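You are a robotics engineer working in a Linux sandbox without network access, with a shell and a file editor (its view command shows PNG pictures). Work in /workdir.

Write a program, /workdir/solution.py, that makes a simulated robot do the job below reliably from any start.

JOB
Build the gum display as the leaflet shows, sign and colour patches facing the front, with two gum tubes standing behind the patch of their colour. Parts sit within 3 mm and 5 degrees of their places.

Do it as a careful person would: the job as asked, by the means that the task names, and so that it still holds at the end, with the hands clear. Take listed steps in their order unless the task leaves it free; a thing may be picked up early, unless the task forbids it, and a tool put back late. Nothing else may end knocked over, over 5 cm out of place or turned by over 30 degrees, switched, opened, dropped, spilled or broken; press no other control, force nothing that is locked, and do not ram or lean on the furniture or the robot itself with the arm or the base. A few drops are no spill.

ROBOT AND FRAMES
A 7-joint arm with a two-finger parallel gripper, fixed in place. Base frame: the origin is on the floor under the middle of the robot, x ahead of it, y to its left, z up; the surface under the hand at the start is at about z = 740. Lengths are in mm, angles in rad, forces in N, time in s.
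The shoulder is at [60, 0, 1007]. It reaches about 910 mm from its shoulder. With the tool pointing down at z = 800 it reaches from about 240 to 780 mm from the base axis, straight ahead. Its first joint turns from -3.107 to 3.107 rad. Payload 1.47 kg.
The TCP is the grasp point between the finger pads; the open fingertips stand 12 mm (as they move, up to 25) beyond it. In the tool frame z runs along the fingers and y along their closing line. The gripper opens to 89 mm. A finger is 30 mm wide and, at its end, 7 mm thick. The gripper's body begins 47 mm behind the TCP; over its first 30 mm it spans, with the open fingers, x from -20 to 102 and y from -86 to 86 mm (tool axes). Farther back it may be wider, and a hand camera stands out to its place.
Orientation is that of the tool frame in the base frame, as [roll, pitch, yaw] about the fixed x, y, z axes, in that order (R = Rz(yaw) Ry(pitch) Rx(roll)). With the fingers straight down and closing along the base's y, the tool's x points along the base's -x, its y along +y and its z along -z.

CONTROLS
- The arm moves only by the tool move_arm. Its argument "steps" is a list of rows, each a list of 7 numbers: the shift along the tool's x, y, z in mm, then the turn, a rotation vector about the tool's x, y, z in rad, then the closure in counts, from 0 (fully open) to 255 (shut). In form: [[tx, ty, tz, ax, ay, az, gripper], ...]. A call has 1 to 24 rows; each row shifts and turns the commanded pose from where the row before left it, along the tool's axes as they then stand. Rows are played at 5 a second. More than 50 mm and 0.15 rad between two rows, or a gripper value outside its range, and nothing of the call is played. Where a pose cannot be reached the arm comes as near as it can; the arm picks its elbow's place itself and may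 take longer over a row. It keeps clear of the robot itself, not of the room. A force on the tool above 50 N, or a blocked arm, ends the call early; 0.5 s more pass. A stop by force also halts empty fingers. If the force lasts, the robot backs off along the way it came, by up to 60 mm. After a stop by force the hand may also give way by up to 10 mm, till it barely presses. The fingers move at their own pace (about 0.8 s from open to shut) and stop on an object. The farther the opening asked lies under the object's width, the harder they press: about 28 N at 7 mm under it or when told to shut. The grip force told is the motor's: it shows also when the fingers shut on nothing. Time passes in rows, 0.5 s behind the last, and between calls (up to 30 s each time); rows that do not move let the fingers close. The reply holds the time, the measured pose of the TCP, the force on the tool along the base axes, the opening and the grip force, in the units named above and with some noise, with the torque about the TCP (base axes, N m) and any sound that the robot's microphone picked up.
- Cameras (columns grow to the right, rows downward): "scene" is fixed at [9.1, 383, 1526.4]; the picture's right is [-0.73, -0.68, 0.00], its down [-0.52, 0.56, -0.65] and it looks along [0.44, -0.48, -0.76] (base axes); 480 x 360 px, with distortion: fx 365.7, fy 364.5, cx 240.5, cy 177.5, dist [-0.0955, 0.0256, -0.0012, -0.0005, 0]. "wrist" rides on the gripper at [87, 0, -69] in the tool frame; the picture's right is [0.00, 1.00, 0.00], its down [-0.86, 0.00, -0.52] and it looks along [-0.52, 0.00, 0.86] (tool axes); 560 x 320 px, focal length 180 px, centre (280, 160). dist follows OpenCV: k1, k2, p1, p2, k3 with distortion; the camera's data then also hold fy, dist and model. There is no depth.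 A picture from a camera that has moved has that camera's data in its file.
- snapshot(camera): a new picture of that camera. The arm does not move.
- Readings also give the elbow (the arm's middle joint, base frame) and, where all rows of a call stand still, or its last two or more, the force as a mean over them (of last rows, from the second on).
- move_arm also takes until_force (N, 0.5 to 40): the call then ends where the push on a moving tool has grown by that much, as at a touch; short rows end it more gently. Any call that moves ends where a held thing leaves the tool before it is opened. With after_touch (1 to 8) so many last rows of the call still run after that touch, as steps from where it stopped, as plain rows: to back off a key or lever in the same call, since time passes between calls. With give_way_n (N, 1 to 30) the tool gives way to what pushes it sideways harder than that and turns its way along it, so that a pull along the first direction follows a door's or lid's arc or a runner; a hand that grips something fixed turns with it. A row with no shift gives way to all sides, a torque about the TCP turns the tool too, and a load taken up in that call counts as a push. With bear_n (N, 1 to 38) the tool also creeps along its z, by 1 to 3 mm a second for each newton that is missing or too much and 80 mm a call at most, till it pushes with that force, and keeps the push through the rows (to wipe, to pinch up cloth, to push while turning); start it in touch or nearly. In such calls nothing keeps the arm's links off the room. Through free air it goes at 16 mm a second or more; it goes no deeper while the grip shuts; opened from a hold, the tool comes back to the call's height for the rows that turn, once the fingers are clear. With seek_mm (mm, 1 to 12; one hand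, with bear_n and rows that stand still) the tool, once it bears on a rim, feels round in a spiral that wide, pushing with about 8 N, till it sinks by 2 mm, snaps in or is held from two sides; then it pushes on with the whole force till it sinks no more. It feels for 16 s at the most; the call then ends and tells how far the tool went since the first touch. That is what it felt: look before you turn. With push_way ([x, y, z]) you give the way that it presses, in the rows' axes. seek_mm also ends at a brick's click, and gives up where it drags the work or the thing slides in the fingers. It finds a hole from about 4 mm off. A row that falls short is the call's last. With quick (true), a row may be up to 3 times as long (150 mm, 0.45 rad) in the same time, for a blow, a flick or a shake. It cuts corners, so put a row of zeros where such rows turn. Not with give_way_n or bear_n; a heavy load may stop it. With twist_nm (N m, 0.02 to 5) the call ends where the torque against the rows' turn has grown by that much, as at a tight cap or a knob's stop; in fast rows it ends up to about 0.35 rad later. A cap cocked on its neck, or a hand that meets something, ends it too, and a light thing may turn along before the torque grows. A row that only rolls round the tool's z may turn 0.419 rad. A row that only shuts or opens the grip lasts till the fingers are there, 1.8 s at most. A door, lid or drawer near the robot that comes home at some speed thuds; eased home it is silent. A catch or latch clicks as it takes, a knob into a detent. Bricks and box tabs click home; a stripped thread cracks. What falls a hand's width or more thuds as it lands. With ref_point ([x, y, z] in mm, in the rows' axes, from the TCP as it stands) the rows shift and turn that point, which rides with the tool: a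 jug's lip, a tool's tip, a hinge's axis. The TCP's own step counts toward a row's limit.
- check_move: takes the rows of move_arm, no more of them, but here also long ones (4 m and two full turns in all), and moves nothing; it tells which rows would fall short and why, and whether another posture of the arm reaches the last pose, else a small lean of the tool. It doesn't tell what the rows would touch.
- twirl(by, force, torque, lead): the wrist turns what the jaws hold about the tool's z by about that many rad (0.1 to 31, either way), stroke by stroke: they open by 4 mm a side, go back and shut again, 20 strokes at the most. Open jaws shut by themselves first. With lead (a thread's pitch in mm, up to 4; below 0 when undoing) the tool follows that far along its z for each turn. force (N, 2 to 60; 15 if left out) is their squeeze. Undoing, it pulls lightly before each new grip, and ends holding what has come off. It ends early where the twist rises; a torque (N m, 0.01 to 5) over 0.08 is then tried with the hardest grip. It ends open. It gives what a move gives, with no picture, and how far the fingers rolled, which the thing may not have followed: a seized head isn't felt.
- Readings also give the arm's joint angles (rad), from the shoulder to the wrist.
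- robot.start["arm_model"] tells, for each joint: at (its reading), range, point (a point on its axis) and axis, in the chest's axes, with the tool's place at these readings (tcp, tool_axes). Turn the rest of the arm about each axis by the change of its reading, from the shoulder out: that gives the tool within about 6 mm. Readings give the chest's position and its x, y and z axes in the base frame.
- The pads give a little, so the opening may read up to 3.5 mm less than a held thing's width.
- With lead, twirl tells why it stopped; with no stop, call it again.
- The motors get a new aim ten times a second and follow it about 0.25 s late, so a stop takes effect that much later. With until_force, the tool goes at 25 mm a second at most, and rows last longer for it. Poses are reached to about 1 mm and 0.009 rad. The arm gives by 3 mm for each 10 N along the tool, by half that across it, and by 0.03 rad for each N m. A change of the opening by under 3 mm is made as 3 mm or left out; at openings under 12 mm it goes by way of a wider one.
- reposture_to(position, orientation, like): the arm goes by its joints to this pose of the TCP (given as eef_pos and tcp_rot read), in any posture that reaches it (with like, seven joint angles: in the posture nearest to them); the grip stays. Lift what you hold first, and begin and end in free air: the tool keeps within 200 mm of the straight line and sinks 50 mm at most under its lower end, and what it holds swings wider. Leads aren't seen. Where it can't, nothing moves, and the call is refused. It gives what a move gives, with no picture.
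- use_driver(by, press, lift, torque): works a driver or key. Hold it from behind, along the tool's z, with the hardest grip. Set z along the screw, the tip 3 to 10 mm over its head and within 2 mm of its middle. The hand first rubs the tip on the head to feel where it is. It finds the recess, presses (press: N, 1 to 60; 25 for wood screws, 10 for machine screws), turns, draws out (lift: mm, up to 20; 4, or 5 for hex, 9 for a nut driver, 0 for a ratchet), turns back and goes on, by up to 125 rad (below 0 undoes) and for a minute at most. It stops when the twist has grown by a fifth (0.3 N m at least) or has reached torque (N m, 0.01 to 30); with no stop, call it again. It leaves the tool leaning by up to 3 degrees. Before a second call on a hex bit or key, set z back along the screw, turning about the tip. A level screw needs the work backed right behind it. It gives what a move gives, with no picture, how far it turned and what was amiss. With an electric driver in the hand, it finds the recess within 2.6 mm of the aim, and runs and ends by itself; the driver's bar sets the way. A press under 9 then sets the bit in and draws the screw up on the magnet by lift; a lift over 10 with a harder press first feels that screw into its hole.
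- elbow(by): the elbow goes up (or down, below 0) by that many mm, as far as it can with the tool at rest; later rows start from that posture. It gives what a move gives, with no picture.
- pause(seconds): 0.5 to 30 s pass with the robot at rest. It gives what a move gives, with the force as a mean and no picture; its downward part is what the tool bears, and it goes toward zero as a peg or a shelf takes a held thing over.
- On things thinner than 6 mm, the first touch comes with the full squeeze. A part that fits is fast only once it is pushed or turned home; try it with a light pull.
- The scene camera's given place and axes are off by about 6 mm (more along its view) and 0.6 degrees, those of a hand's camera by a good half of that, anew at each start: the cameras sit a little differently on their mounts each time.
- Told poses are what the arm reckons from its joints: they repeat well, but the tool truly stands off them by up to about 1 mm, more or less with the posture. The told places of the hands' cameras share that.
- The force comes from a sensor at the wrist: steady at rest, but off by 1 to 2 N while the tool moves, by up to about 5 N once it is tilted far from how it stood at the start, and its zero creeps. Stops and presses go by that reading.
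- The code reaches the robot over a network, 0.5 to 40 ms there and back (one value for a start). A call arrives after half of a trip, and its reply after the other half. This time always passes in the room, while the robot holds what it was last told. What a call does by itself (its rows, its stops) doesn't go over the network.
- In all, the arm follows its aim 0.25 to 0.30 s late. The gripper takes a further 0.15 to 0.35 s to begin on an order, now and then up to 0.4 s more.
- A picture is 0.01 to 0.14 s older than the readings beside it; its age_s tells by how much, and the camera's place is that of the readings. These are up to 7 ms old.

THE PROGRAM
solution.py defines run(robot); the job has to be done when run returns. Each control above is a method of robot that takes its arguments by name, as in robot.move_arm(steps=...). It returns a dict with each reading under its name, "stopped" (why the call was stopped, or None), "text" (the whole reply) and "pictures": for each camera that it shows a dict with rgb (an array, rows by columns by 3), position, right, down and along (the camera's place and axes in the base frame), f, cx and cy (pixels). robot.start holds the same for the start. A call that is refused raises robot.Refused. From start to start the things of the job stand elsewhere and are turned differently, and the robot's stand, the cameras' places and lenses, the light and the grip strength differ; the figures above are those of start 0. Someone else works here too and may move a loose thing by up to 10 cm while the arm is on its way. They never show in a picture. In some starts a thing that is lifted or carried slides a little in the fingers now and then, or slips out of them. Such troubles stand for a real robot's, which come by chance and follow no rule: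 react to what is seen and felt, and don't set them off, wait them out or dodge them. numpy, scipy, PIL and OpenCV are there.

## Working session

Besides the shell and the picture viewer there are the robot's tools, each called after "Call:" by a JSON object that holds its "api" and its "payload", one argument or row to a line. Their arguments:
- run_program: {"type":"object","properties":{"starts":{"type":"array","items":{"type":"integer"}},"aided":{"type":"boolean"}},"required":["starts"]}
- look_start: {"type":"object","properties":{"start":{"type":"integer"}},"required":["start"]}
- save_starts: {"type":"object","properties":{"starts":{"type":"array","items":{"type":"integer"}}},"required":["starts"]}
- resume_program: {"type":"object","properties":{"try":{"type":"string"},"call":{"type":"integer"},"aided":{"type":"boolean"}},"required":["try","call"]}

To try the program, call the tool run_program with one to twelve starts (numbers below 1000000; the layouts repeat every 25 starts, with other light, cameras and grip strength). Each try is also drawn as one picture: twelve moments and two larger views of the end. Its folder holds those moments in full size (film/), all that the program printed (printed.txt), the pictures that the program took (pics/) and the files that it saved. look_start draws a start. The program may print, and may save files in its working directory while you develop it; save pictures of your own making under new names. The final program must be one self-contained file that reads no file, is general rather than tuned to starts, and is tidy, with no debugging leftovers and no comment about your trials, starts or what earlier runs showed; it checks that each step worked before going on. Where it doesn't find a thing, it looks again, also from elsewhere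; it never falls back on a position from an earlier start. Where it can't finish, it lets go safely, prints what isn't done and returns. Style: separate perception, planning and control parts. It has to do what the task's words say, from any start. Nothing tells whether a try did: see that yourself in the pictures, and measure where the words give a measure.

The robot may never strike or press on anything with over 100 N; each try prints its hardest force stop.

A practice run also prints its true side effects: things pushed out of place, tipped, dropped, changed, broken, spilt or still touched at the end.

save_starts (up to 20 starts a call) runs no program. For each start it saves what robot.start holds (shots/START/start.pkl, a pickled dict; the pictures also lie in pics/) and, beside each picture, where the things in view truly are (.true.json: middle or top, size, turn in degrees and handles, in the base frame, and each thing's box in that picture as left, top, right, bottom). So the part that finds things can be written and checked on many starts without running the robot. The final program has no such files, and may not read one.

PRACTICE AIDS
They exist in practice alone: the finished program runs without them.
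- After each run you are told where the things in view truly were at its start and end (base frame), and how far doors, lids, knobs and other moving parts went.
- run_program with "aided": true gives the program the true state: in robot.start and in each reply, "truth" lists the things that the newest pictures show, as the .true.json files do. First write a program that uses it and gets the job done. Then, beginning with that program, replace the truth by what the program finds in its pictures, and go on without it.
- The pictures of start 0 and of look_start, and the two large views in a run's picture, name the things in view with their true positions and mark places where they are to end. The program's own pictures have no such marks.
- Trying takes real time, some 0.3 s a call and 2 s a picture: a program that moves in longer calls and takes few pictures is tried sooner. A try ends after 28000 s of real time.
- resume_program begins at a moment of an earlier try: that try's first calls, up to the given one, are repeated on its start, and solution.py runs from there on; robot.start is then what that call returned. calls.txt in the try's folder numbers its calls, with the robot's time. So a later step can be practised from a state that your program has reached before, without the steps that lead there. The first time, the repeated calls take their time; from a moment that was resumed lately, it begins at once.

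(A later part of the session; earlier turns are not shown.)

```bash
cd /workdir && cat src/g_job.py
```

```text
# ======================================================================================
# The job: handling the parts
# ======================================================================================

class Job:
    """Takes the leaflet's steps in their order."""

    def __init__(self, robot):
        self.arm = Arm(robot)
        self.bench = Bench(robot, self.arm)
        self.colours = None     # of the low wall's patches, from left to right
        self.grasp = None       # the latest one, with the part where it was taken from
        self.grip_view = None   # of the held part as it was gripped
        self.gripped = None     # the held part as it was gripped, in the tool's frame
        self.slide = 0.0        # how far it has slid down since
        self.misses = []        # the tool's poses at grasps that have failed in this step

    def run(self):
        bench = self.bench
        if RESUME: return dev_resume(self)  #DEV
        self.arm.unwind()
        bench.find_display()
        bench.survey_bench()
        if TESTS: return dev_tests(self)  #DEV
        for step in building_steps():
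            self.take_step(step)
        for step in stocking_steps(self.colours):
            self.take_step(step)
        for step, body in zip(building_steps() + stocking_steps(self.colours), list(bench.built)):
            if step.free.any():  # these may have been nudged since
                bench.built.remove(body)
                bench.loose.append(body.at(bench.display @ body.pose))
                self.take_step(step)

    def take_step(self, step):
        note("=====", step.name, np.array(step.place), "call", CALLS[0])  #DEV
        self.misses.clear()
        for _ in range(14):
            try:
                self.try_step(step)
                return
            except Dropped as setback:
                print(f"{step.name}: {setback}")
                self.note_loss()
            except Setback as setback:
                print(f"{step.name}: {setback}")
                note("SETBACK", setback)  #DEV
        raise Trouble(f"the {step.name} could not be put in place")

    def try_step(self, step):
        bench = self.bench
        if bench.held:
            self.set_down(self.grasp.part.pose)
        bench.find_stray()
        part = bench.find(step.name, carry(bench.display, step.place))
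        if step.holds(part, bench.display):
            bench.loose.remove(part)
            bench.stray = part
            home = abs(part.position[2] - carry(bench.display, step.place)[2]) < 1.5
        else:
            self.pick(part, step)
            home = self.insert(step)
        self.check(step, home)
        bench.stray = None
        bench.built.append(step.body)

    def note_loss(self):
        """Takes it that the held part lies under the hand, and takes the hand up."""
        arm, bench = self.arm, self.bench
        note("DROPPED at", arm.tool[:3, 3], "from", self.grasp.part.position)  #DEV
        if bench.held:
            part = bench.held.at(arm.tool @ bench.held.pose)
            bench.held, bench.stray = None, part.at(shifted(part.pose, Z * (bench.mat - part.corners[:, 2].min())))
        arm.shift(40 * Z, 10, force=10)

    # Picking up

    def first_reachable(self, moves, entry):
        """The first of the pairs of a grasp and a goal that the arm can carry out, or None."""
        @lru_cache(maxsize=None)
        def worth_trying(grasp):
            untried = all(separation(grasp.tool, miss) > 12 for miss in self.misses)
            return untried and self.arm.reaches(grasp.above, grasp.tool)

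        for grasp, goal in islice((move for move in islice(moves, 3000) if worth_trying(move[0])), 100):
            seat, held = goal @ grasp.hold, grasp.part.at(inverse(grasp.hold))
            carrying = self.bench.way_to(grasp.tool, shifted(seat, Z * (entry + 30)), held)
            if self.arm.reaches(grasp.above, grasp.tool, *carrying, seat):
                note("grasp", CALLS[0], grasp.hold[:3, 3], "width", grasp.width, "from", grasp.tool[:3, 2], "to", seat[:3, 2], goal[:3, 2], getattr(grasp, "rooms", ""))  #DEV
                return grasp, goal
        return None

    def face_front(self, part):
        """Reads a standing part's print, if it has one, and turns its frame to suit; False if it can't be read."""
        if part.name == "low wall":
            self.colours = self.bench.read_front(part, PATCH_HEIGHT, read_patches)
            return bool(self.colours)
        if part.kind == "sign":
            reading = self.bench.read_front(part, 45, read_print)
            if reading == "inverted":
                part.pose = part.pose @ part.shape.turned(np.pi * X)
            return reading == "upright"
        return True

    def pick(self, part, step):
        """Takes the part in a way that suits its place; where that can't be done, moves it or a neighbour first."""
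        bench = self.bench
        if part.stands and self.face_front(part):
            moves = roomy_moves(part, GRIPS[part.kind], bench.display @ step.goal, bench.obstacles(part), bench.mount)
            if move := self.first_reachable(moves, step.entry):
                self.take(part, move[0])
                return
        self.arm.unwind()
        neighbours = [body for body in nearby(bench.loose, part.centre, 160) if body is not part]
        neighbours.sort(key=lambda body: clearance(part, [body], reach=160))
        if self.move_aside(part, []) or any(self.move_aside(body, [part]) for body in neighbours):
            raise Setback("things had to be moved before it could be taken the right way")
        raise Trouble(f"the hand has no room to take the {part.name}")

    def move_aside(self, part, shunned):
        """Sets the part down at a free place, upright if it can, and well away from the shunned bodies."""
        bench = self.bench
        goals = [(cost, goal) for cost, goal in resting_poses(part, bench.racks, bench.things(part), bench.display)
                 if all(clearance(body, [part.at(goal)], reach=70) > 60 for body in shunned)]
        move = self.first_reachable(homeward_moves(part, goals, bench.obstacles(part), bench.display), 20)
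        if move:
            self.take(part, move[0])
            self.set_down(move[1])
        return bool(move)

    def take(self, part, grasp):
        """Takes a last look at the part, grips it, sees how the fingers hold it, and lifts it."""
        arm, bench = self.arm, self.bench
        arm.closure = closure_for(grasp.opening)
        bench.travel(grasp.above)
        part.pose = grasp.part.pose
        if not bench.confirm(part):
            raise Setback("things have been moved")
        bench.loose.remove(part)
        bench.stray = part
        self.grasp = grasp = replace(grasp, part=part)
        self.misses.append(grasp.tool)
        arm.feel(shifted(grasp.above, -11 * way_out(grasp.tool)), grasp.tool, stride=4, force=6)
        arm.rest()
        note("   at grasp", offset(grasp.tool, arm.tool) * [1, 1, 1, 1e3, 1e3, 1e3])  #DEV
        if arm.tool[2, 3] > grasp.tool[2, 3] + 4 or not arm.grip(grasp.width):
            self.let_go(grasp.opening)
            raise Setback("the fingers did not close on it")
        along_pads = offset(grasp.tool, arm.tool) * (1, 0, 1, 0, 1, 0)
        held = replace(part, pose=inverse(nudged(grasp.hold, along_pads)), sunk=part.sunk + 2 * part.stands)
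        bench.stray, self.grip_view, self.slide = None, bench.snap(), 0.0
        bench.held = self.gripped = replace(bench.sight_held(self.grip_view, held, 1.0), sunk=-1)
        if not arm.shift(26 * way_out(arm.aim), 4, force=15):
            arm.feel(grasp.tool)
            self.let_go(grasp.opening)
            raise Setback("it did not come free")
        self.misses.pop()

    def let_go(self, opening):
        """Opens the fingers and takes the hand up, gently till the fingertips are over the part."""
        arm, bench = self.arm, self.bench
        if bench.held:
            bench.held, bench.stray = None, bench.held.at(arm.tool @ bench.held.pose)
        arm.open_to(opening)
        direction = way_out(arm.aim)
        rise = bench.stray.corners[:, 2].max() + 2 - hand(arm.tool, opening).corners[:, 2].min()
        arm.shift(direction * max(rise, 5) / direction[2], 5, force=10)
        arm.move(shifted(arm.aim, 22 * Z))

    # Putting down

    def follow_slide(self, view):
        """Brings the held part's pose up to date; True if it has slid in the fingers since the last look."""
        slide = slide_between(self.grip_view, view, self.gripped) if self.grasp.part.stands else 0.0
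        if abs(slide - self.slide) < 1.5:
            return False
        self.slide = slide
        self.bench.held = self.gripped.at(shifted(self.gripped.pose, -slide * self.grip_view.hand.pose[2, :3]))
        return True

    def seat(self, goal):
        """The tool's pose when the held part is at the goal."""
        return goal @ inverse(self.bench.held.pose)

    def gap(self, goal):
        return self.arm.tool[2, 3] - self.seat(goal)[2, 3]

    def hover(self, goal, height):
        """Carries the held part to a height over its goal, and gives the view from there."""
        self.bench.travel(shifted(self.seat(goal), (height + 22) * Z))
        for _ in range(3):
            self.arm.feel(shifted(self.seat(goal), height * Z), stride=4)
            self.arm.rest()
            view = self.bench.snap()
            if not self.follow_slide(view):
                break
        return view

    def line_up(self, target):
        """Takes the held part exactly to where it is when the tool is at the target."""
        if self.arm.feel(target):
            self.arm.rest()
            self.arm.line_up(target, feet(self.bench.held, target))

    def start_in_slot(self, seat, depth):
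        """Dips one end of a plate into its slot and slides it to the slot's end, so that the other end clears the rim."""
        arm, (middle, side) = self.arm, foot_line(self.bench.held, seat)
        along = unit(side)
        tilted = pose(middle, turn(np.cross(Z, along) * 5 / np.linalg.norm(side))) @ pose(-middle) @ seat
        self.line_up(shifted(tilted, Z * (depth + 6.5) - 2.5 * along))
        if not arm.shift(-14 * Z, 0.7, force=3):
            note("   dipped", offset(seat, arm.tool) * [1, 1, 1, 1e3, 1e3, 1e3], arm.reading["force"], arm.reading["torque"])  #DEV
            arm.shift(1.5 * Z, force=15)
            arm.snug_up(along, 8)
            arm.shift(-5.5 * Z, 1, force=6)
            note("   entered", offset(seat, arm.tool) * [1, 1, 1, 1e3, 1e3, 1e3], arm.reading["force"], arm.reading["torque"])  #DEV
        arm.feel(shifted(arm.aim @ inverse(tilted) @ seat, -0.7 * along - 2 * Z), stride=0.7, force=8)

    def lower(self, goal, step):
        """Lowers the held part to its goal, feeling for the way in where it is caught; gives the height left."""
        arm, seat = self.arm, self.seat(goal)
        if step.slot and np.linalg.norm(foot_line(self.bench.held, seat)[1]) > 100:
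            self.start_in_slot(seat, step.entry)
        else:
            self.line_up(shifted(seat, Z * (step.entry + 4)))
        arm.shift(-(self.gap(goal) + self.slide + 6) * Z, force=4 if step.free.all() else 8)
        note("   gap", self.gap(goal), arm.reading["force"], offset(seat, arm.tool) * [1, 1, 1, 1e3, 1e3, 1e3])  #DEV
        if self.gap(goal) > step.shortfall:
            self.follow_slide(self.bench.snap())
        before = np.inf
        while step.shortfall < self.gap(goal) < before - 1.5 and not step.free.all():
            before = self.gap(goal)
            arm.seek()
            note("   SEEK gap", self.gap(goal), arm.reading["force"], offset(seat, arm.tool) * [1, 1, 1, 1e3, 1e3, 1e3])  #DEV
            if np.linalg.norm((arm.tool - seat)[:2, 3]) > 4.5:
                break
        return self.gap(goal)

    def set_down(self, goal):
        """Puts the held part down outside the display and lets go."""
        part = self.bench.held.at(goal)
        if abs(part.corners[:, 2].min() - self.bench.mat - RACK_FLOOR) < 2:
            step = Step(part.name, (0, 0, 0), footing(part.name)[1], slot=True)
        else:
            step = Step(part.name, (0, 0, 0), 3, (3, 3))
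        self.hover(goal, step.entry + 10)
        self.lower(goal, step)
        self.let_go(self.grasp.opening)

    def insert(self, step):
        """Puts the held part in its place and lets go; False if it may not have gone all the way down."""
        arm, bench = self.arm, self.bench
        for _ in range(3):
            view = self.hover(bench.display @ step.goal, step.entry + 8)
            if not bench.track(view, step.mouth):
                bench.find_display_again()
                continue
            bench.held = bench.sight_held(view, bench.held, 0.01 if self.slide else 0.2)
            gap = self.lower(bench.display @ step.goal, step)
            if gap < step.shortfall:
                self.let_go(self.grasp.release)
                return step.free.all() or abs(gap) < 2.5 and not self.slide
            arm.shift(Z * max(view.hand.pose[2, 3] - arm.aim[2, 3], 3), 3, force=15)
        raise Setback("it does not go in")

    # Checking

    def check(self, step, home):
        """Makes sure that a part that was let go sits in its place, by sight and, in doubt, by touch."""
        for _ in range(4):
            seen, miss = self.bench.sight_placed(step)
            if not (seen and home) and not self.press_home():
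                raise Setback("it does not sit in its place")
            if not seen or np.linalg.norm(miss) < 1.3 or not self.set_right(step, miss):
                return
            home = True

    def grasp_in_place(self, style):
        """A grasp in that style on the part that was let go, as it stands in its place; None if there is none."""
        part = self.bench.stray
        grasps = grasps_in_place(part, replace(GRIPS[part.kind], **style), self.bench.obstacles(part))
        return next((grasp for grasp in grasps if self.arm.reaches(grasp.above, grasp.tool)), None)

    def press_home(self):
        """Presses on the top of the part that was let go; False if the top isn't where it belongs."""
        arm, bench, grasp = self.arm, self.bench, self.grasp_in_place(TOUCHING)
        if not grasp:
            return False
        arm.closure = SHUT
        bench.travel(grasp.above)
        touched = not arm.feel(shifted(grasp.tool, -8 * Z), force=6)
        room = clearance(hand(arm.tool, 0), [bench.stray])
        note("   PRESS", touched, room)  #DEV
        arm.move(grasp.above)
        return touched and abs(room) < 2.5

    def set_right(self, step, miss):
        """Moves a part that stands beside its place by that miss; False if the hand has no room for it."""
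        arm, bench, grasp = self.arm, self.bench, self.grasp_in_place(SHALLOW if step.free.all() else {})
        note("   SET RIGHT", miss, bool(grasp))  #DEV
        if not grasp:
            return False
        start = shifted(grasp.tool, bench.display[:3, :2] @ miss)
        arm.closure = closure_for(grasp.opening)
        bench.travel(shifted(start, Z * (grasp.depth + 12)))
        if arm.feel(start) and arm.grip(grasp.width):
            end = shifted(nudged(grasp.tool, offset(start, arm.tool) * (1, 0, 1, 0, 1, 0)), 3 * Z)
            arm.feel(shifted(start, 3 * Z), end, stride=1.5, force=15)
            arm.rest()
            arm.line_up(end, [(0, 0, fingertip(grasp.width))])
            note("   shifted", offset(end, arm.tool) * [1, 1, 1, 1e3, 1e3, 1e3])  #DEV
            arm.shift(-4.5 * Z, 1, force=3)
        self.let_go(grasp.release)
        return True

    def stand_down(self):
        """Puts back what the fingers still hold, or else sets it down under the hand, and takes the hand clear."""
        with suppress(Trouble):
            if self.bench.held:
                self.set_down(self.grasp.part.pose)
        with suppress(Trouble):
            if self.arm.grip_width:
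                self.arm.shift(-300 * Z, 5)
                self.let_go(self.grasp.opening)
        with suppress(Trouble):
            self.arm.shift(100 * Z, 20, force=10)


def run(robot):
    robot = counted(robot)  #DEV
    job = Job(robot)
    try:
        job.run()
    except Trouble as trouble:
        print(f"Not finished: {trouble}. Not in place: {', '.join(kit_without(job.bench.built))}.")
    finally:
        dump()  #DEV
        job.stand_down()
        dump()  #DEV
```

```bash
cd /workdir && cat src/f_bench.py src/e_arm.py
```

```text
# ======================================================================================
# The job: keeping track of the bench
# ======================================================================================

MAT_LEVEL = 747.0
ROUND = (((-2, 0.1), (-1.2, 0.25), (-2.2, -0.3)), ((0, 0.5), (0, 0.65)),  # four stances, with some to fall back on
         ((0, 0.0), (0, 0.15), (0.8, 0.5)), ((2, 0.1), (1.2, 0.25), (2.2, -0.3)))
KIT = [step.name for step in building_steps() + stocking_steps(FLAVOURS)]


def kit_without(bodies):
    names = list(KIT)
    for body in bodies:
        names.remove(body.name)
    return names


class Bench:
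    """What is known of the bench, and the looking by which it is kept up to date."""

    def __init__(self, robot, arm):
        self.robot, self.arm = robot, arm
        self.mount = inverse(arm.tool) @ told_place(robot.start["pictures"]["wrist"])
        self.grey = None
        self.display = None
        self.base = Body("base", BASE, pose(), -5)
        self.built = []    # the parts that are in place, in the display's frame
        self.loose, self.racks = [], []
        self.held = None   # the part in the fingers, in the tool's frame
        self.stray = None  # a part that has left the fingers and not been seen since, where it is thought to be

    @property
    def mat(self):
        return self.display[2, 3] - BASE_HEIGHT

    def assembly(self):
        return [] if self.display is None else moved([self.base] + self.built, pose(), self.display)

    def things(self, but=None):
        return [body for body in self.assembly() + self.loose + [self.stray] if body and body is not but]

    def obstacles(self, but=None):
        return self.things(but) + self.racks

    def way_to(self, start, end, held):
        load = [hand(pose(), FULL_OPENING)] + [held] * bool(held)
        return route(start, end, load, self.things(), MAT_LEVEL + 85)

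    def travel(self, end):
        self.arm.move(*self.way_to(self.arm.aim, end, self.held))

    # Taking pictures

    def snap(self):
        picture = self.robot.snapshot(camera="wrist")["pictures"]["wrist"]
        keep(self)  #DEV
        tool = self.arm.tool
        return View(picture, tool @ self.mount, hand(tool, self.arm.opening, wedged=False), self.grey)

    def look(self, target, distance, stances):
        """A view of the target from the first stance (yaw and lean) that the arm can take, or None."""
        for share, (yaw, lean) in product((1, 1.25), stances):
            camera = tool_turn(yaw, lean) @ self.mount[:3, :3]
            tool = pose(target - share * distance * camera[:, 2], camera) @ inverse(self.mount)
            opening = opening_for(self.arm.closure)
            if self.display is None or clear_of_bench(tool, opening, self.display):
                if hand_room(tool, opening, self.obstacles()) > 12:
                    if self.arm.reaches(*self.way_to(self.arm.aim, tool, self.held)):
                        self.travel(tool)
                        return self.snap()
        return None

    def look_down(self, target, distance):
        yaw = np.arctan2(target[1], target[0]) if self.display is None else heading(self.display)
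        return self.look(target, distance, [(yaw + np.pi + spin, lean) for spin in (0, 1.2, -1.2) for lean in (0.4, 0.15)])

    def look_at_front(self, frame, point, distance):
        stances = [(heading(frame) + spin, lean) for lean in (0, -0.25) for spin in (0.7, -0.7, 0, 1.0, -1.0)]
        return self.look(carry(frame, point), distance, stances)

    def look_round(self, target):
        """Views of the target from several sides."""
        self.arm.closure = closure_for(FULL_OPENING)
        yaw = np.arctan2(target[1], target[0]) + np.pi
        views = [self.look(target, 270, [(yaw + spin, lean) for spin, lean in stances]) for stances in ROUND]
        return [view for view in views if view]

    # Finding the display

    def spot_base(self, target):
        """The rough pose of the base, but for a half turn, if it lies near the target."""
        view = self.look_down(target, 410)
        guesses = Chart([view], target, 300, cell=3).candidates(BASE, target[2], 3) if view else []
        fits = [locate([view], self.base.at(guess), [], 12, 4) for guess in guesses]
        note("base", [(round(float(f.support), 2), f.count) for f in fits])  #DEV
        return max(fits, key=lambda result: result.count, default=None)

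    def find_display(self):
        """Looks where the scene camera sees a likely base, then all over the bench."""
        level = MAT_LEVEL + BASE_HEIGHT
        picture = self.robot.snapshot(camera="scene")["pictures"]["scene"]
        chart = Chart([View(picture, told_place(picture))], 350 * X, 600, cell=5)
        targets = [guess[:3, 3] for guess in chart.candidates(BASE, level, 1)]
        targets += [turn(Z * angle) @ (520, 0, level) for angle in (0, 0.6, -0.6, 1.2, -1.2, 1.8, -1.8)]
        for target in targets:
            best = self.spot_base(target)
            if best and best.support > 0.6 and best.count > 80 and self.measure_display(best.pose):
                return
        raise Trouble("the display's base was not found")

    def measure_display(self, rough):
        """Looks at the base from all sides, which also tells how the camera sits on the hand."""
        sightings, views = [], []
        for yaw, lean in ((np.pi, 0.4), (np.pi / 2, 0.4), (np.pi / 2, 0), (np.pi, 0), (-np.pi / 2, 0), (-np.pi / 2, 0.4)):
            view = self.look(carry(rough, 10 * X), 275 - 70 * lean, [(heading(rough) + yaw, lean)])
            if not view:
                continue
            if not sightings:
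                turns = [locate([view], self.base.at(guess), [], 9, 4) for guess in (rough, rough @ BASE_TURNED)]
                note("turns", [(round(float(f.support), 2), f.count) for f in turns])  #DEV
                rough = max(turns, key=lambda result: result.count).pose
            near = locate([view], self.base.at(rough), [], 9, 4).pose
            seen = fit([view], [self.base.at(near)], [], near, np.repeat([10, 0.03], 3))
            if seen.support > 0.6:
                sightings.append((view.hand.pose, seen))
                views.append(view)
        if len(sightings) < 4:
            return False
        self.grey = mat_colour(views, rough)
        self.mount, self.display = calibrate(sightings, self.mount, rough)
        note("display", self.display[:3, 3], np.degrees(heading(self.display)), "grey", self.grey)  #DEV
        return True

    def track(self, view, point):
        """Sets the display's pose by this view, most exactly at the given point of it; False if it isn't seen."""
        bodies = self.assembly()
        scenery = self.things()[len(bodies):] + moved([self.held] * bool(self.held), pose(), view.hand.pose)
        shifts, yaws = np.linspace(-10, 10, 17), np.linspace(-0.04, 0.04, 9)
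        starts = self.display, search([view], bodies, scenery, self.display, {0: shifts, 1: shifts, 5: yaws}, 20)
        spread = (4, 4, 2, 0.005, 0.005, 0.015)
        result = max((fit([view], bodies, scenery, self.display, spread, start, (3, 2, 1.2)) for start in starts),
                     key=lambda result: result.count)
        seen, known = carry(result.pose, point), carry(self.display, point)
        seen += (seen - view.eye) * (known - seen)[2] / (seen - view.eye)[2]
        note("   display", (seen - known) @ self.display[:3, :3], wrapped(heading(result.pose) - heading(self.display)) * 1e3, result.support, result.count)  #DEV
        if result.support > 0.5:
            self.display = upright(seen, heading(result.pose)) @ pose(-point)
        return result.support > 0.5

    def find_display_again(self):
        """Looks for the display from above when it is not where it was."""
        former, best = self.display, self.spot_base(self.display[:3, 3])
        view = self.snap()
        for guess in [former] + ([best.pose, best.pose @ BASE_TURNED] if best else []):
            self.display = upright((*guess[:2, 3], former[2, 3]), heading(guess))
            if abs(wrapped(heading(guess) - heading(former))) < 1.5 and self.track(view, np.zeros(3)):
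                return
        self.display = former
        raise Setback("the display was not found again")

    # Finding the parts

    def add_loose(self, part):
        """Notes a part that was found; one that looks the same from behind is taken to face the front."""
        if part.stands and part.shape.period < 4 and part.pose[:3, 0] @ self.display[:3, 0] < 0:
            part.pose = part.pose @ HALF_TURN
        note("found", part.name, offset(self.display, part.pose) * [1, 1, 1, 57.3, 57.3, 57.3], part.centre)  #DEV
        self.loose.append(part)

    def survey(self, spots, distance):
        """Looks down at the spots and adds the standing parts that aren't known yet, the tallest first."""
        views = [view for spot in spots if (view := self.look_down(spot, distance))]
        middle = np.mean(spots, axis=0)
        chart = Chart(views, middle, np.abs(spots - middle).max() + 140)
        for name in sorted(kit_without(self.built + self.loose), key=lambda name: -SHAPES[name].size[2]):
            if views and (part := chart.find(name, self.mat, self.things())):
                self.add_loose(part)
                self.racks += [rack_under(part)] * (part.sunk > 2)

    def survey_bench(self, stagger=0.0):
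        """Surveys the bench in lines across the display; a stagger puts them between the first ones."""
        columns = np.arange(-270 - 90 * stagger, 361 + 90 * stagger - 90, 180)
        lines = [[(x + 65 * stagger, y, 30) for y in columns[::(-1) ** row]] for row, x in enumerate((20, -110, -240))]
        self.survey(carry(self.display, np.vstack(lines)), 265 - 35 * stagger)

    def search_near(self, former, point):
        """Looks round the point for a part that may lie in any way, and adds it; False if it isn't there."""
        for _ in range(2):
            views = self.look_round(np.array([*point[:2], max(point[2], self.mat + 30)]))
            part = views and find_fallen(views, former, self.obstacles(self.stray), np.array([*point[:2], self.mat]))
            if not part:
                return False
            point, last_point = part.centre, point
            if np.linalg.norm((point - last_point)[:2]) < 70:
                break
        self.add_loose(replace(part, sunk=footing(part.name)[1] if part.stands else -1))
        return True

    def search_everywhere(self, former):
        """Searches the bench for a part that may lie in any way, nearest to its former place first."""
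        spots = carry(self.display, [(x, y, 0) for x in (20, -170) for y in (-400, -200, 0, 200, 400)])
        spots = sorted(spots, key=lambda spot: np.linalg.norm(spot - former.centre))
        return any(self.search_near(former, spot) for spot in spots)

    def find_stray(self):
        if self.stray and not self.search_near(self.stray, self.stray.centre):
            self.search_everywhere(self.stray)
        self.stray = None

    def find(self, name, point):
        """The loose part of that name nearest to the point, a fallen one first; looks again if none is known."""
        searches = (lambda: None, lambda: self.survey_bench(1), self.survey_bench,
                    lambda: self.search_everywhere(Body(name, SHAPES[name], pose(point))))
        for look_again in searches:
            look_again()
            if parts := [body for body in self.loose if body.name == name]:
                return min(parts, key=lambda body: (body.stands, np.linalg.norm(body.position - point)))
        raise Trouble(f"no {name} was found")

    def read_front(self, part, height, read):
        """Looks at the part's faces in turn till one can be read, and takes that one as its front."""
        for distance in (210, 210, 260, 260):
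            view = self.look_at_front(part.pose, height * Z, distance)
            if view and (reading := read(view, part, self.things(part))):
                return reading
            part.pose = part.pose @ HALF_TURN
        return None

    # Checking

    def sight(self, view, body):
        """The fit of a body that should rest where it was last seen."""
        frame = upright(body.position, tool_yaw(view.hand.pose))
        span = np.linalg.norm((body.corners - body.position)[:, :2], axis=1).max()
        spread = (1.5, 1.5, 0.1, 0.002, 0.002, min(1.5 / span, 0.03) if body.shape.period or not body.stands else 1e-4)
        result = fit([view], [body], self.things(body), frame, spread, reaches=(4, 2.5, 1.5))
        note("   see", body.name, offset(frame, result.pose) * [1, 1, 1, 1e3, 1e3, 1e3], result.support, result.count, result.expected, SHARES)  #DEV
        return replace(result, pose=moved([body], frame, result.pose)[0].pose)

    def confirm(self, part):
        """Checks that the part and its free-standing neighbours are where they were; finds them again if not."""
        view = self.snap()
        seen = self.sight(view, part)
        gone = [part] * (seen.support < (0.55 if part.stands else 0.4))
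        for body in nearby(self.loose, part.position, 190):
            if body is not part and body.sunk < 2:
                result = self.sight(view, body)
                gone += [body] * (result.expected > 25 and result.support < 0.3)
        part.pose = seen.pose
        for body in gone:
            note("gone", body.name, body.position)  #DEV
            self.loose.remove(body)
            count = len(self.loose)
            if body.stands:
                self.survey(np.array([*body.position[:2], self.mat + 50]) + extruded(circle(75, 4), 2, 0), 250)
            if len(self.loose) == count:
                self.search_near(body, body.centre)
        return not gone

    def sight_held(self, view, held, slack):
        """A held part as this view shows it, in the tool's frame; it may be off along the pads by the slack."""
        tool = view.hand.pose
        body = held.at(tool @ held.pose)
        frame = upright(body.position, tool_yaw(tool))
        length = np.abs((body.corners - body.position) @ frame[:3, 0]).max()
        result = fit([view], [body], self.things(), frame, (slack, 1, 0.1, 0.004, 0.06 / length, 0.006),
                     reaches=(4, 2.5, 1.5, 1.2))
        note("   held", offset(frame, result.pose) * [1, 1, 1, 1e3, 1e3, 1e3], result.support, result.count)  #DEV
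        return moved([body], frame, inverse(tool) @ result.pose)[0]

    def sight_placed(self, step):
        """Whether the part that was let go shows at its goal, and how far beside it."""
        view = None
        if step.body.kind == "sign":
            view = self.look_at_front(self.display, step.mouth, 260)
        elif step.body.kind == "tube":
            view = self.look_down(carry(self.display, step.place + TUBE_HEIGHT * Z), 200)
        view = view or self.snap()
        self.track(view, step.mouth)
        self.stray = body = step.body.at(self.display @ step.goal)
        spread = (*np.maximum(step.play, 0.5), 0.5, 0.005, 0.005, 0.005 * bool(step.shape.period) + 1e-4)
        result = fit([view], [body], self.things(body), body.pose, spread, reaches=(4, 2.5, 1.5))
        note("   placed", offset(body.pose, result.pose) * [1, 1, 1, 1e3, 1e3, 1e3], result.support, result.count, SHARES)  #DEV
        return result.support > 0.5, offset(body.pose, result.pose)[:2] * step.free


# ======================================================================================
# Control
# ======================================================================================

SHUT = 255
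OPENINGS, CLOSURES = (0, 11.9, 22.7, 36.7, 54, 72.1, FULL_OPENING), (SHUT, 220, 190, 150, 100, 50, 0)
PARKING_LEVEL = 1080.0
PLAIN_POSTURE = (-0.3, 0.0, 2.0, 0.0, 1.4, 0.0)  # of all joints but the first


def closure_for(opening):
    return float(np.interp(opening, OPENINGS, CLOSURES))


def opening_for(closure):
    return float(np.interp(closure, CLOSURES[::-1], OPENINGS[::-1]))


def nearest_on(path, tool):
    """The pose on the path that the tool has got to; the tool's own if it has left the path."""
    poses = [nudged(before, share * offset(before, after))
             for before, after in zip(path, path[1:]) for share in np.linspace(0, 1, 11)]
    misses = [separation(tool, other) for other in poses]
    return poses[np.argmin(misses)] if min(misses) < 2.5 else tool


class Arm:
    """Moves the tool along paths of poses and keeps track of what it was told."""

    def __init__(self, robot):
        self.robot = robot
        self.reading = robot.start
        self.aim = self.tool
        self.closure = closure_for(self.opening)
        self.grip_width = 0.0  # of what the fingers hold

    @property
    def tool(self):
        return pose(self.reading["eef_pos"], Rotation.from_euler("xyz", self.reading["tcp_rot"]).as_matrix())

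    @property
    def opening(self):
        return self.reading["gripper_width"]

    def order(self, control, **arguments):
        try:
            return control(**arguments)
        except self.robot.Refused as refusal:
            raise Setback(f"the robot refused an order: {refusal}") from refusal

    def rows(self, path):
        """Rows for the path, rounded as the robot takes them, and the poses that they lead through."""
        rows, poses = [], [self.aim]
        for target in path:
            twist = offset(poses[-1], target)
            twist = np.r_[twist[:3].round(1), twist[3:].round(3)]
            rows.append([*map(float, twist), self.closure])
            poses.append(nudged(poses[-1], twist))
        return rows, poses

    def play(self, path, **options):
        """Follows the path; False if it was stopped on the way."""
        for first in range(0, len(path), 24):
            rows, poses = self.rows(path[first:first + 24])
            self.reading = self.order(self.robot.move_arm, steps=rows, **options)
            stopped = self.reading["stopped"]
            log_reading(self)  #DEV
            stopped = stopped or separation(self.tool, poses[-1]) > 20
            self.aim = nearest_on(poses, self.tool) if stopped else poses[-1]
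            if self.opening < 0.5 * self.grip_width:
                self.grip_width = 0.0
                raise Dropped("it slipped out of the fingers")
            if stopped:
                return False
        return True

    def reaches(self, *poses):
        """Whether the tool can go to these poses, one after another, with some reach to spare."""
        path, poses = [], tuple(shifted(target, 4 * unit(target[:3, 3] * (1, 1, 0))) for target in poses)
        for before, after in zip((self.aim,) + poses, poses):
            path += between(before, after, (1 / 3, 2 / 3, 1))
        with suppress(Setback):
            return "every row is in reach" in self.order(self.robot.check_move, steps=self.rows(path)[0])["text"]
        return False

    def unwind(self):
        """Goes high over the bench and takes a plain posture there, with all joints far from their ends."""
        self.move(shifted(self.aim, Z * max(PARKING_LEVEL - self.aim[2, 3], 0)))
        angle = azimuth(self.aim)
        rotation = Rotation.from_matrix(tool_turn(angle + np.pi)).as_euler("xyz")
        position = turn(Z * angle) @ (420, 0, PARKING_LEVEL)
        with suppress(Setback):
            self.reading = self.order(self.robot.reposture_to, position=position.tolist(), orientation=rotation.tolist(),
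                                      like=[float(angle), *PLAIN_POSTURE])
        note("unwound", self.reading["joint angles"], self.reading["stopped"])  #DEV
        self.aim = self.tool

    def path(self, poses, stride):
        return [stop for before, after in zip((self.aim,) + poses, poses) for stop in way(before, after, stride)]

    def move(self, *poses, stride=42.0):
        """Goes through free air by way of the poses and comes to rest at the last."""
        if not self.play(self.path(poses, stride) + [poses[-1]] * 2):
            nearly = [index for index, via in enumerate(poses[:-1]) if separation(self.tool, via) < 20]
            if nearly and not self.reading["stopped"]:  # a pose on the way lay just out of reach
                return self.move(*poses[nearly[-1] + 1:], stride=stride)
            self.rest(4)
            raise Setback("the arm was stopped on its way")
        error = offset(self.tool, poses[-1])
        if np.linalg.norm(error[:3]) > 1.3 or np.abs(error[3:]).max() > 0.009:
            note("move error", error * [1, 1, 1, 1e3, 1e3, 1e3])  #DEV
            self.aim = self.tool
            self.play(self.path(poses[-1:], stride) + [poses[-1]] * 2)

    def feel(self, *poses, stride=2.0, force=4.0):
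        """Goes slowly by way of the poses till the tool touches something; False if it did."""
        return self.play(self.path(poses, stride), until_force=force)

    def shift(self, shift, stride=2.0, force=4.0):
        """Feels its way straight along the shift."""
        return self.feel(shifted(self.aim, shift), stride=stride, force=force)

    def snug_up(self, direction, most):
        """Creeps along the direction, a mm at a time, till something pushes back."""
        self.rest()
        unloaded = np.array(self.reading["force"])
        for _ in range(most):
            self.play([shifted(self.aim, direction)] * 2)
            note("   snug", self.tool[:3, 3] @ direction, (unloaded - self.reading["force"]) @ direction, self.reading["force"])  #DEV
            if (unloaded - self.reading["force"]) @ direction > 2:
                return

    def seek(self):
        """Pushes down on what the tool rests on and feels round for a way in."""
        self.play([self.aim] * 2, bear_n=8, seek_mm=4, push_way=[*map(float, -self.aim[2, :3])])
        self.aim = self.tool

    def rest(self, rows=2):
        self.play([self.aim] * rows)

    def open_to(self, opening):
        self.closure, self.grip_width = closure_for(opening), 0.0
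        self.rest(3)
        note("   opened", opening, self.opening, np.array(self.reading["joint angles"]))  #DEV

    def grip(self, width):
        """Shuts the fingers; False if they did not stop on something of that width."""
        self.closure = SHUT
        self.rest(3)
        note("   closed", self.opening, self.reading["finger_force"], self.reading["force"])  #DEV
        if abs(self.opening - width) > 0.15 * width + 1:
            return False
        self.grip_width = width
        return True

    def line_up(self, goal, points):
        """Brings points that ride with the tool as near to their level place as the motors' steps allow."""
        best, least = None, np.inf
        for _ in range(4):
            tool = self.tool
            misses = (carry(goal, points) - carry(tool, points))[:, :2]
            worst = np.linalg.norm(misses, axis=1).max()
            if worst < least:
                best, least = self.aim, worst
            if least < 0.5:
                return
            spin = turn(Z * 0.7 * wrapped(tool_yaw(goal) - tool_yaw(tool)))
            self.play([pose(self.aim[:3, 3] + [*0.7 * misses.mean(axis=0), 0], spin @ self.aim[:3, :3])] * 3)
        note("   line up", least)  #DEV
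        self.play([best] * 3)
```

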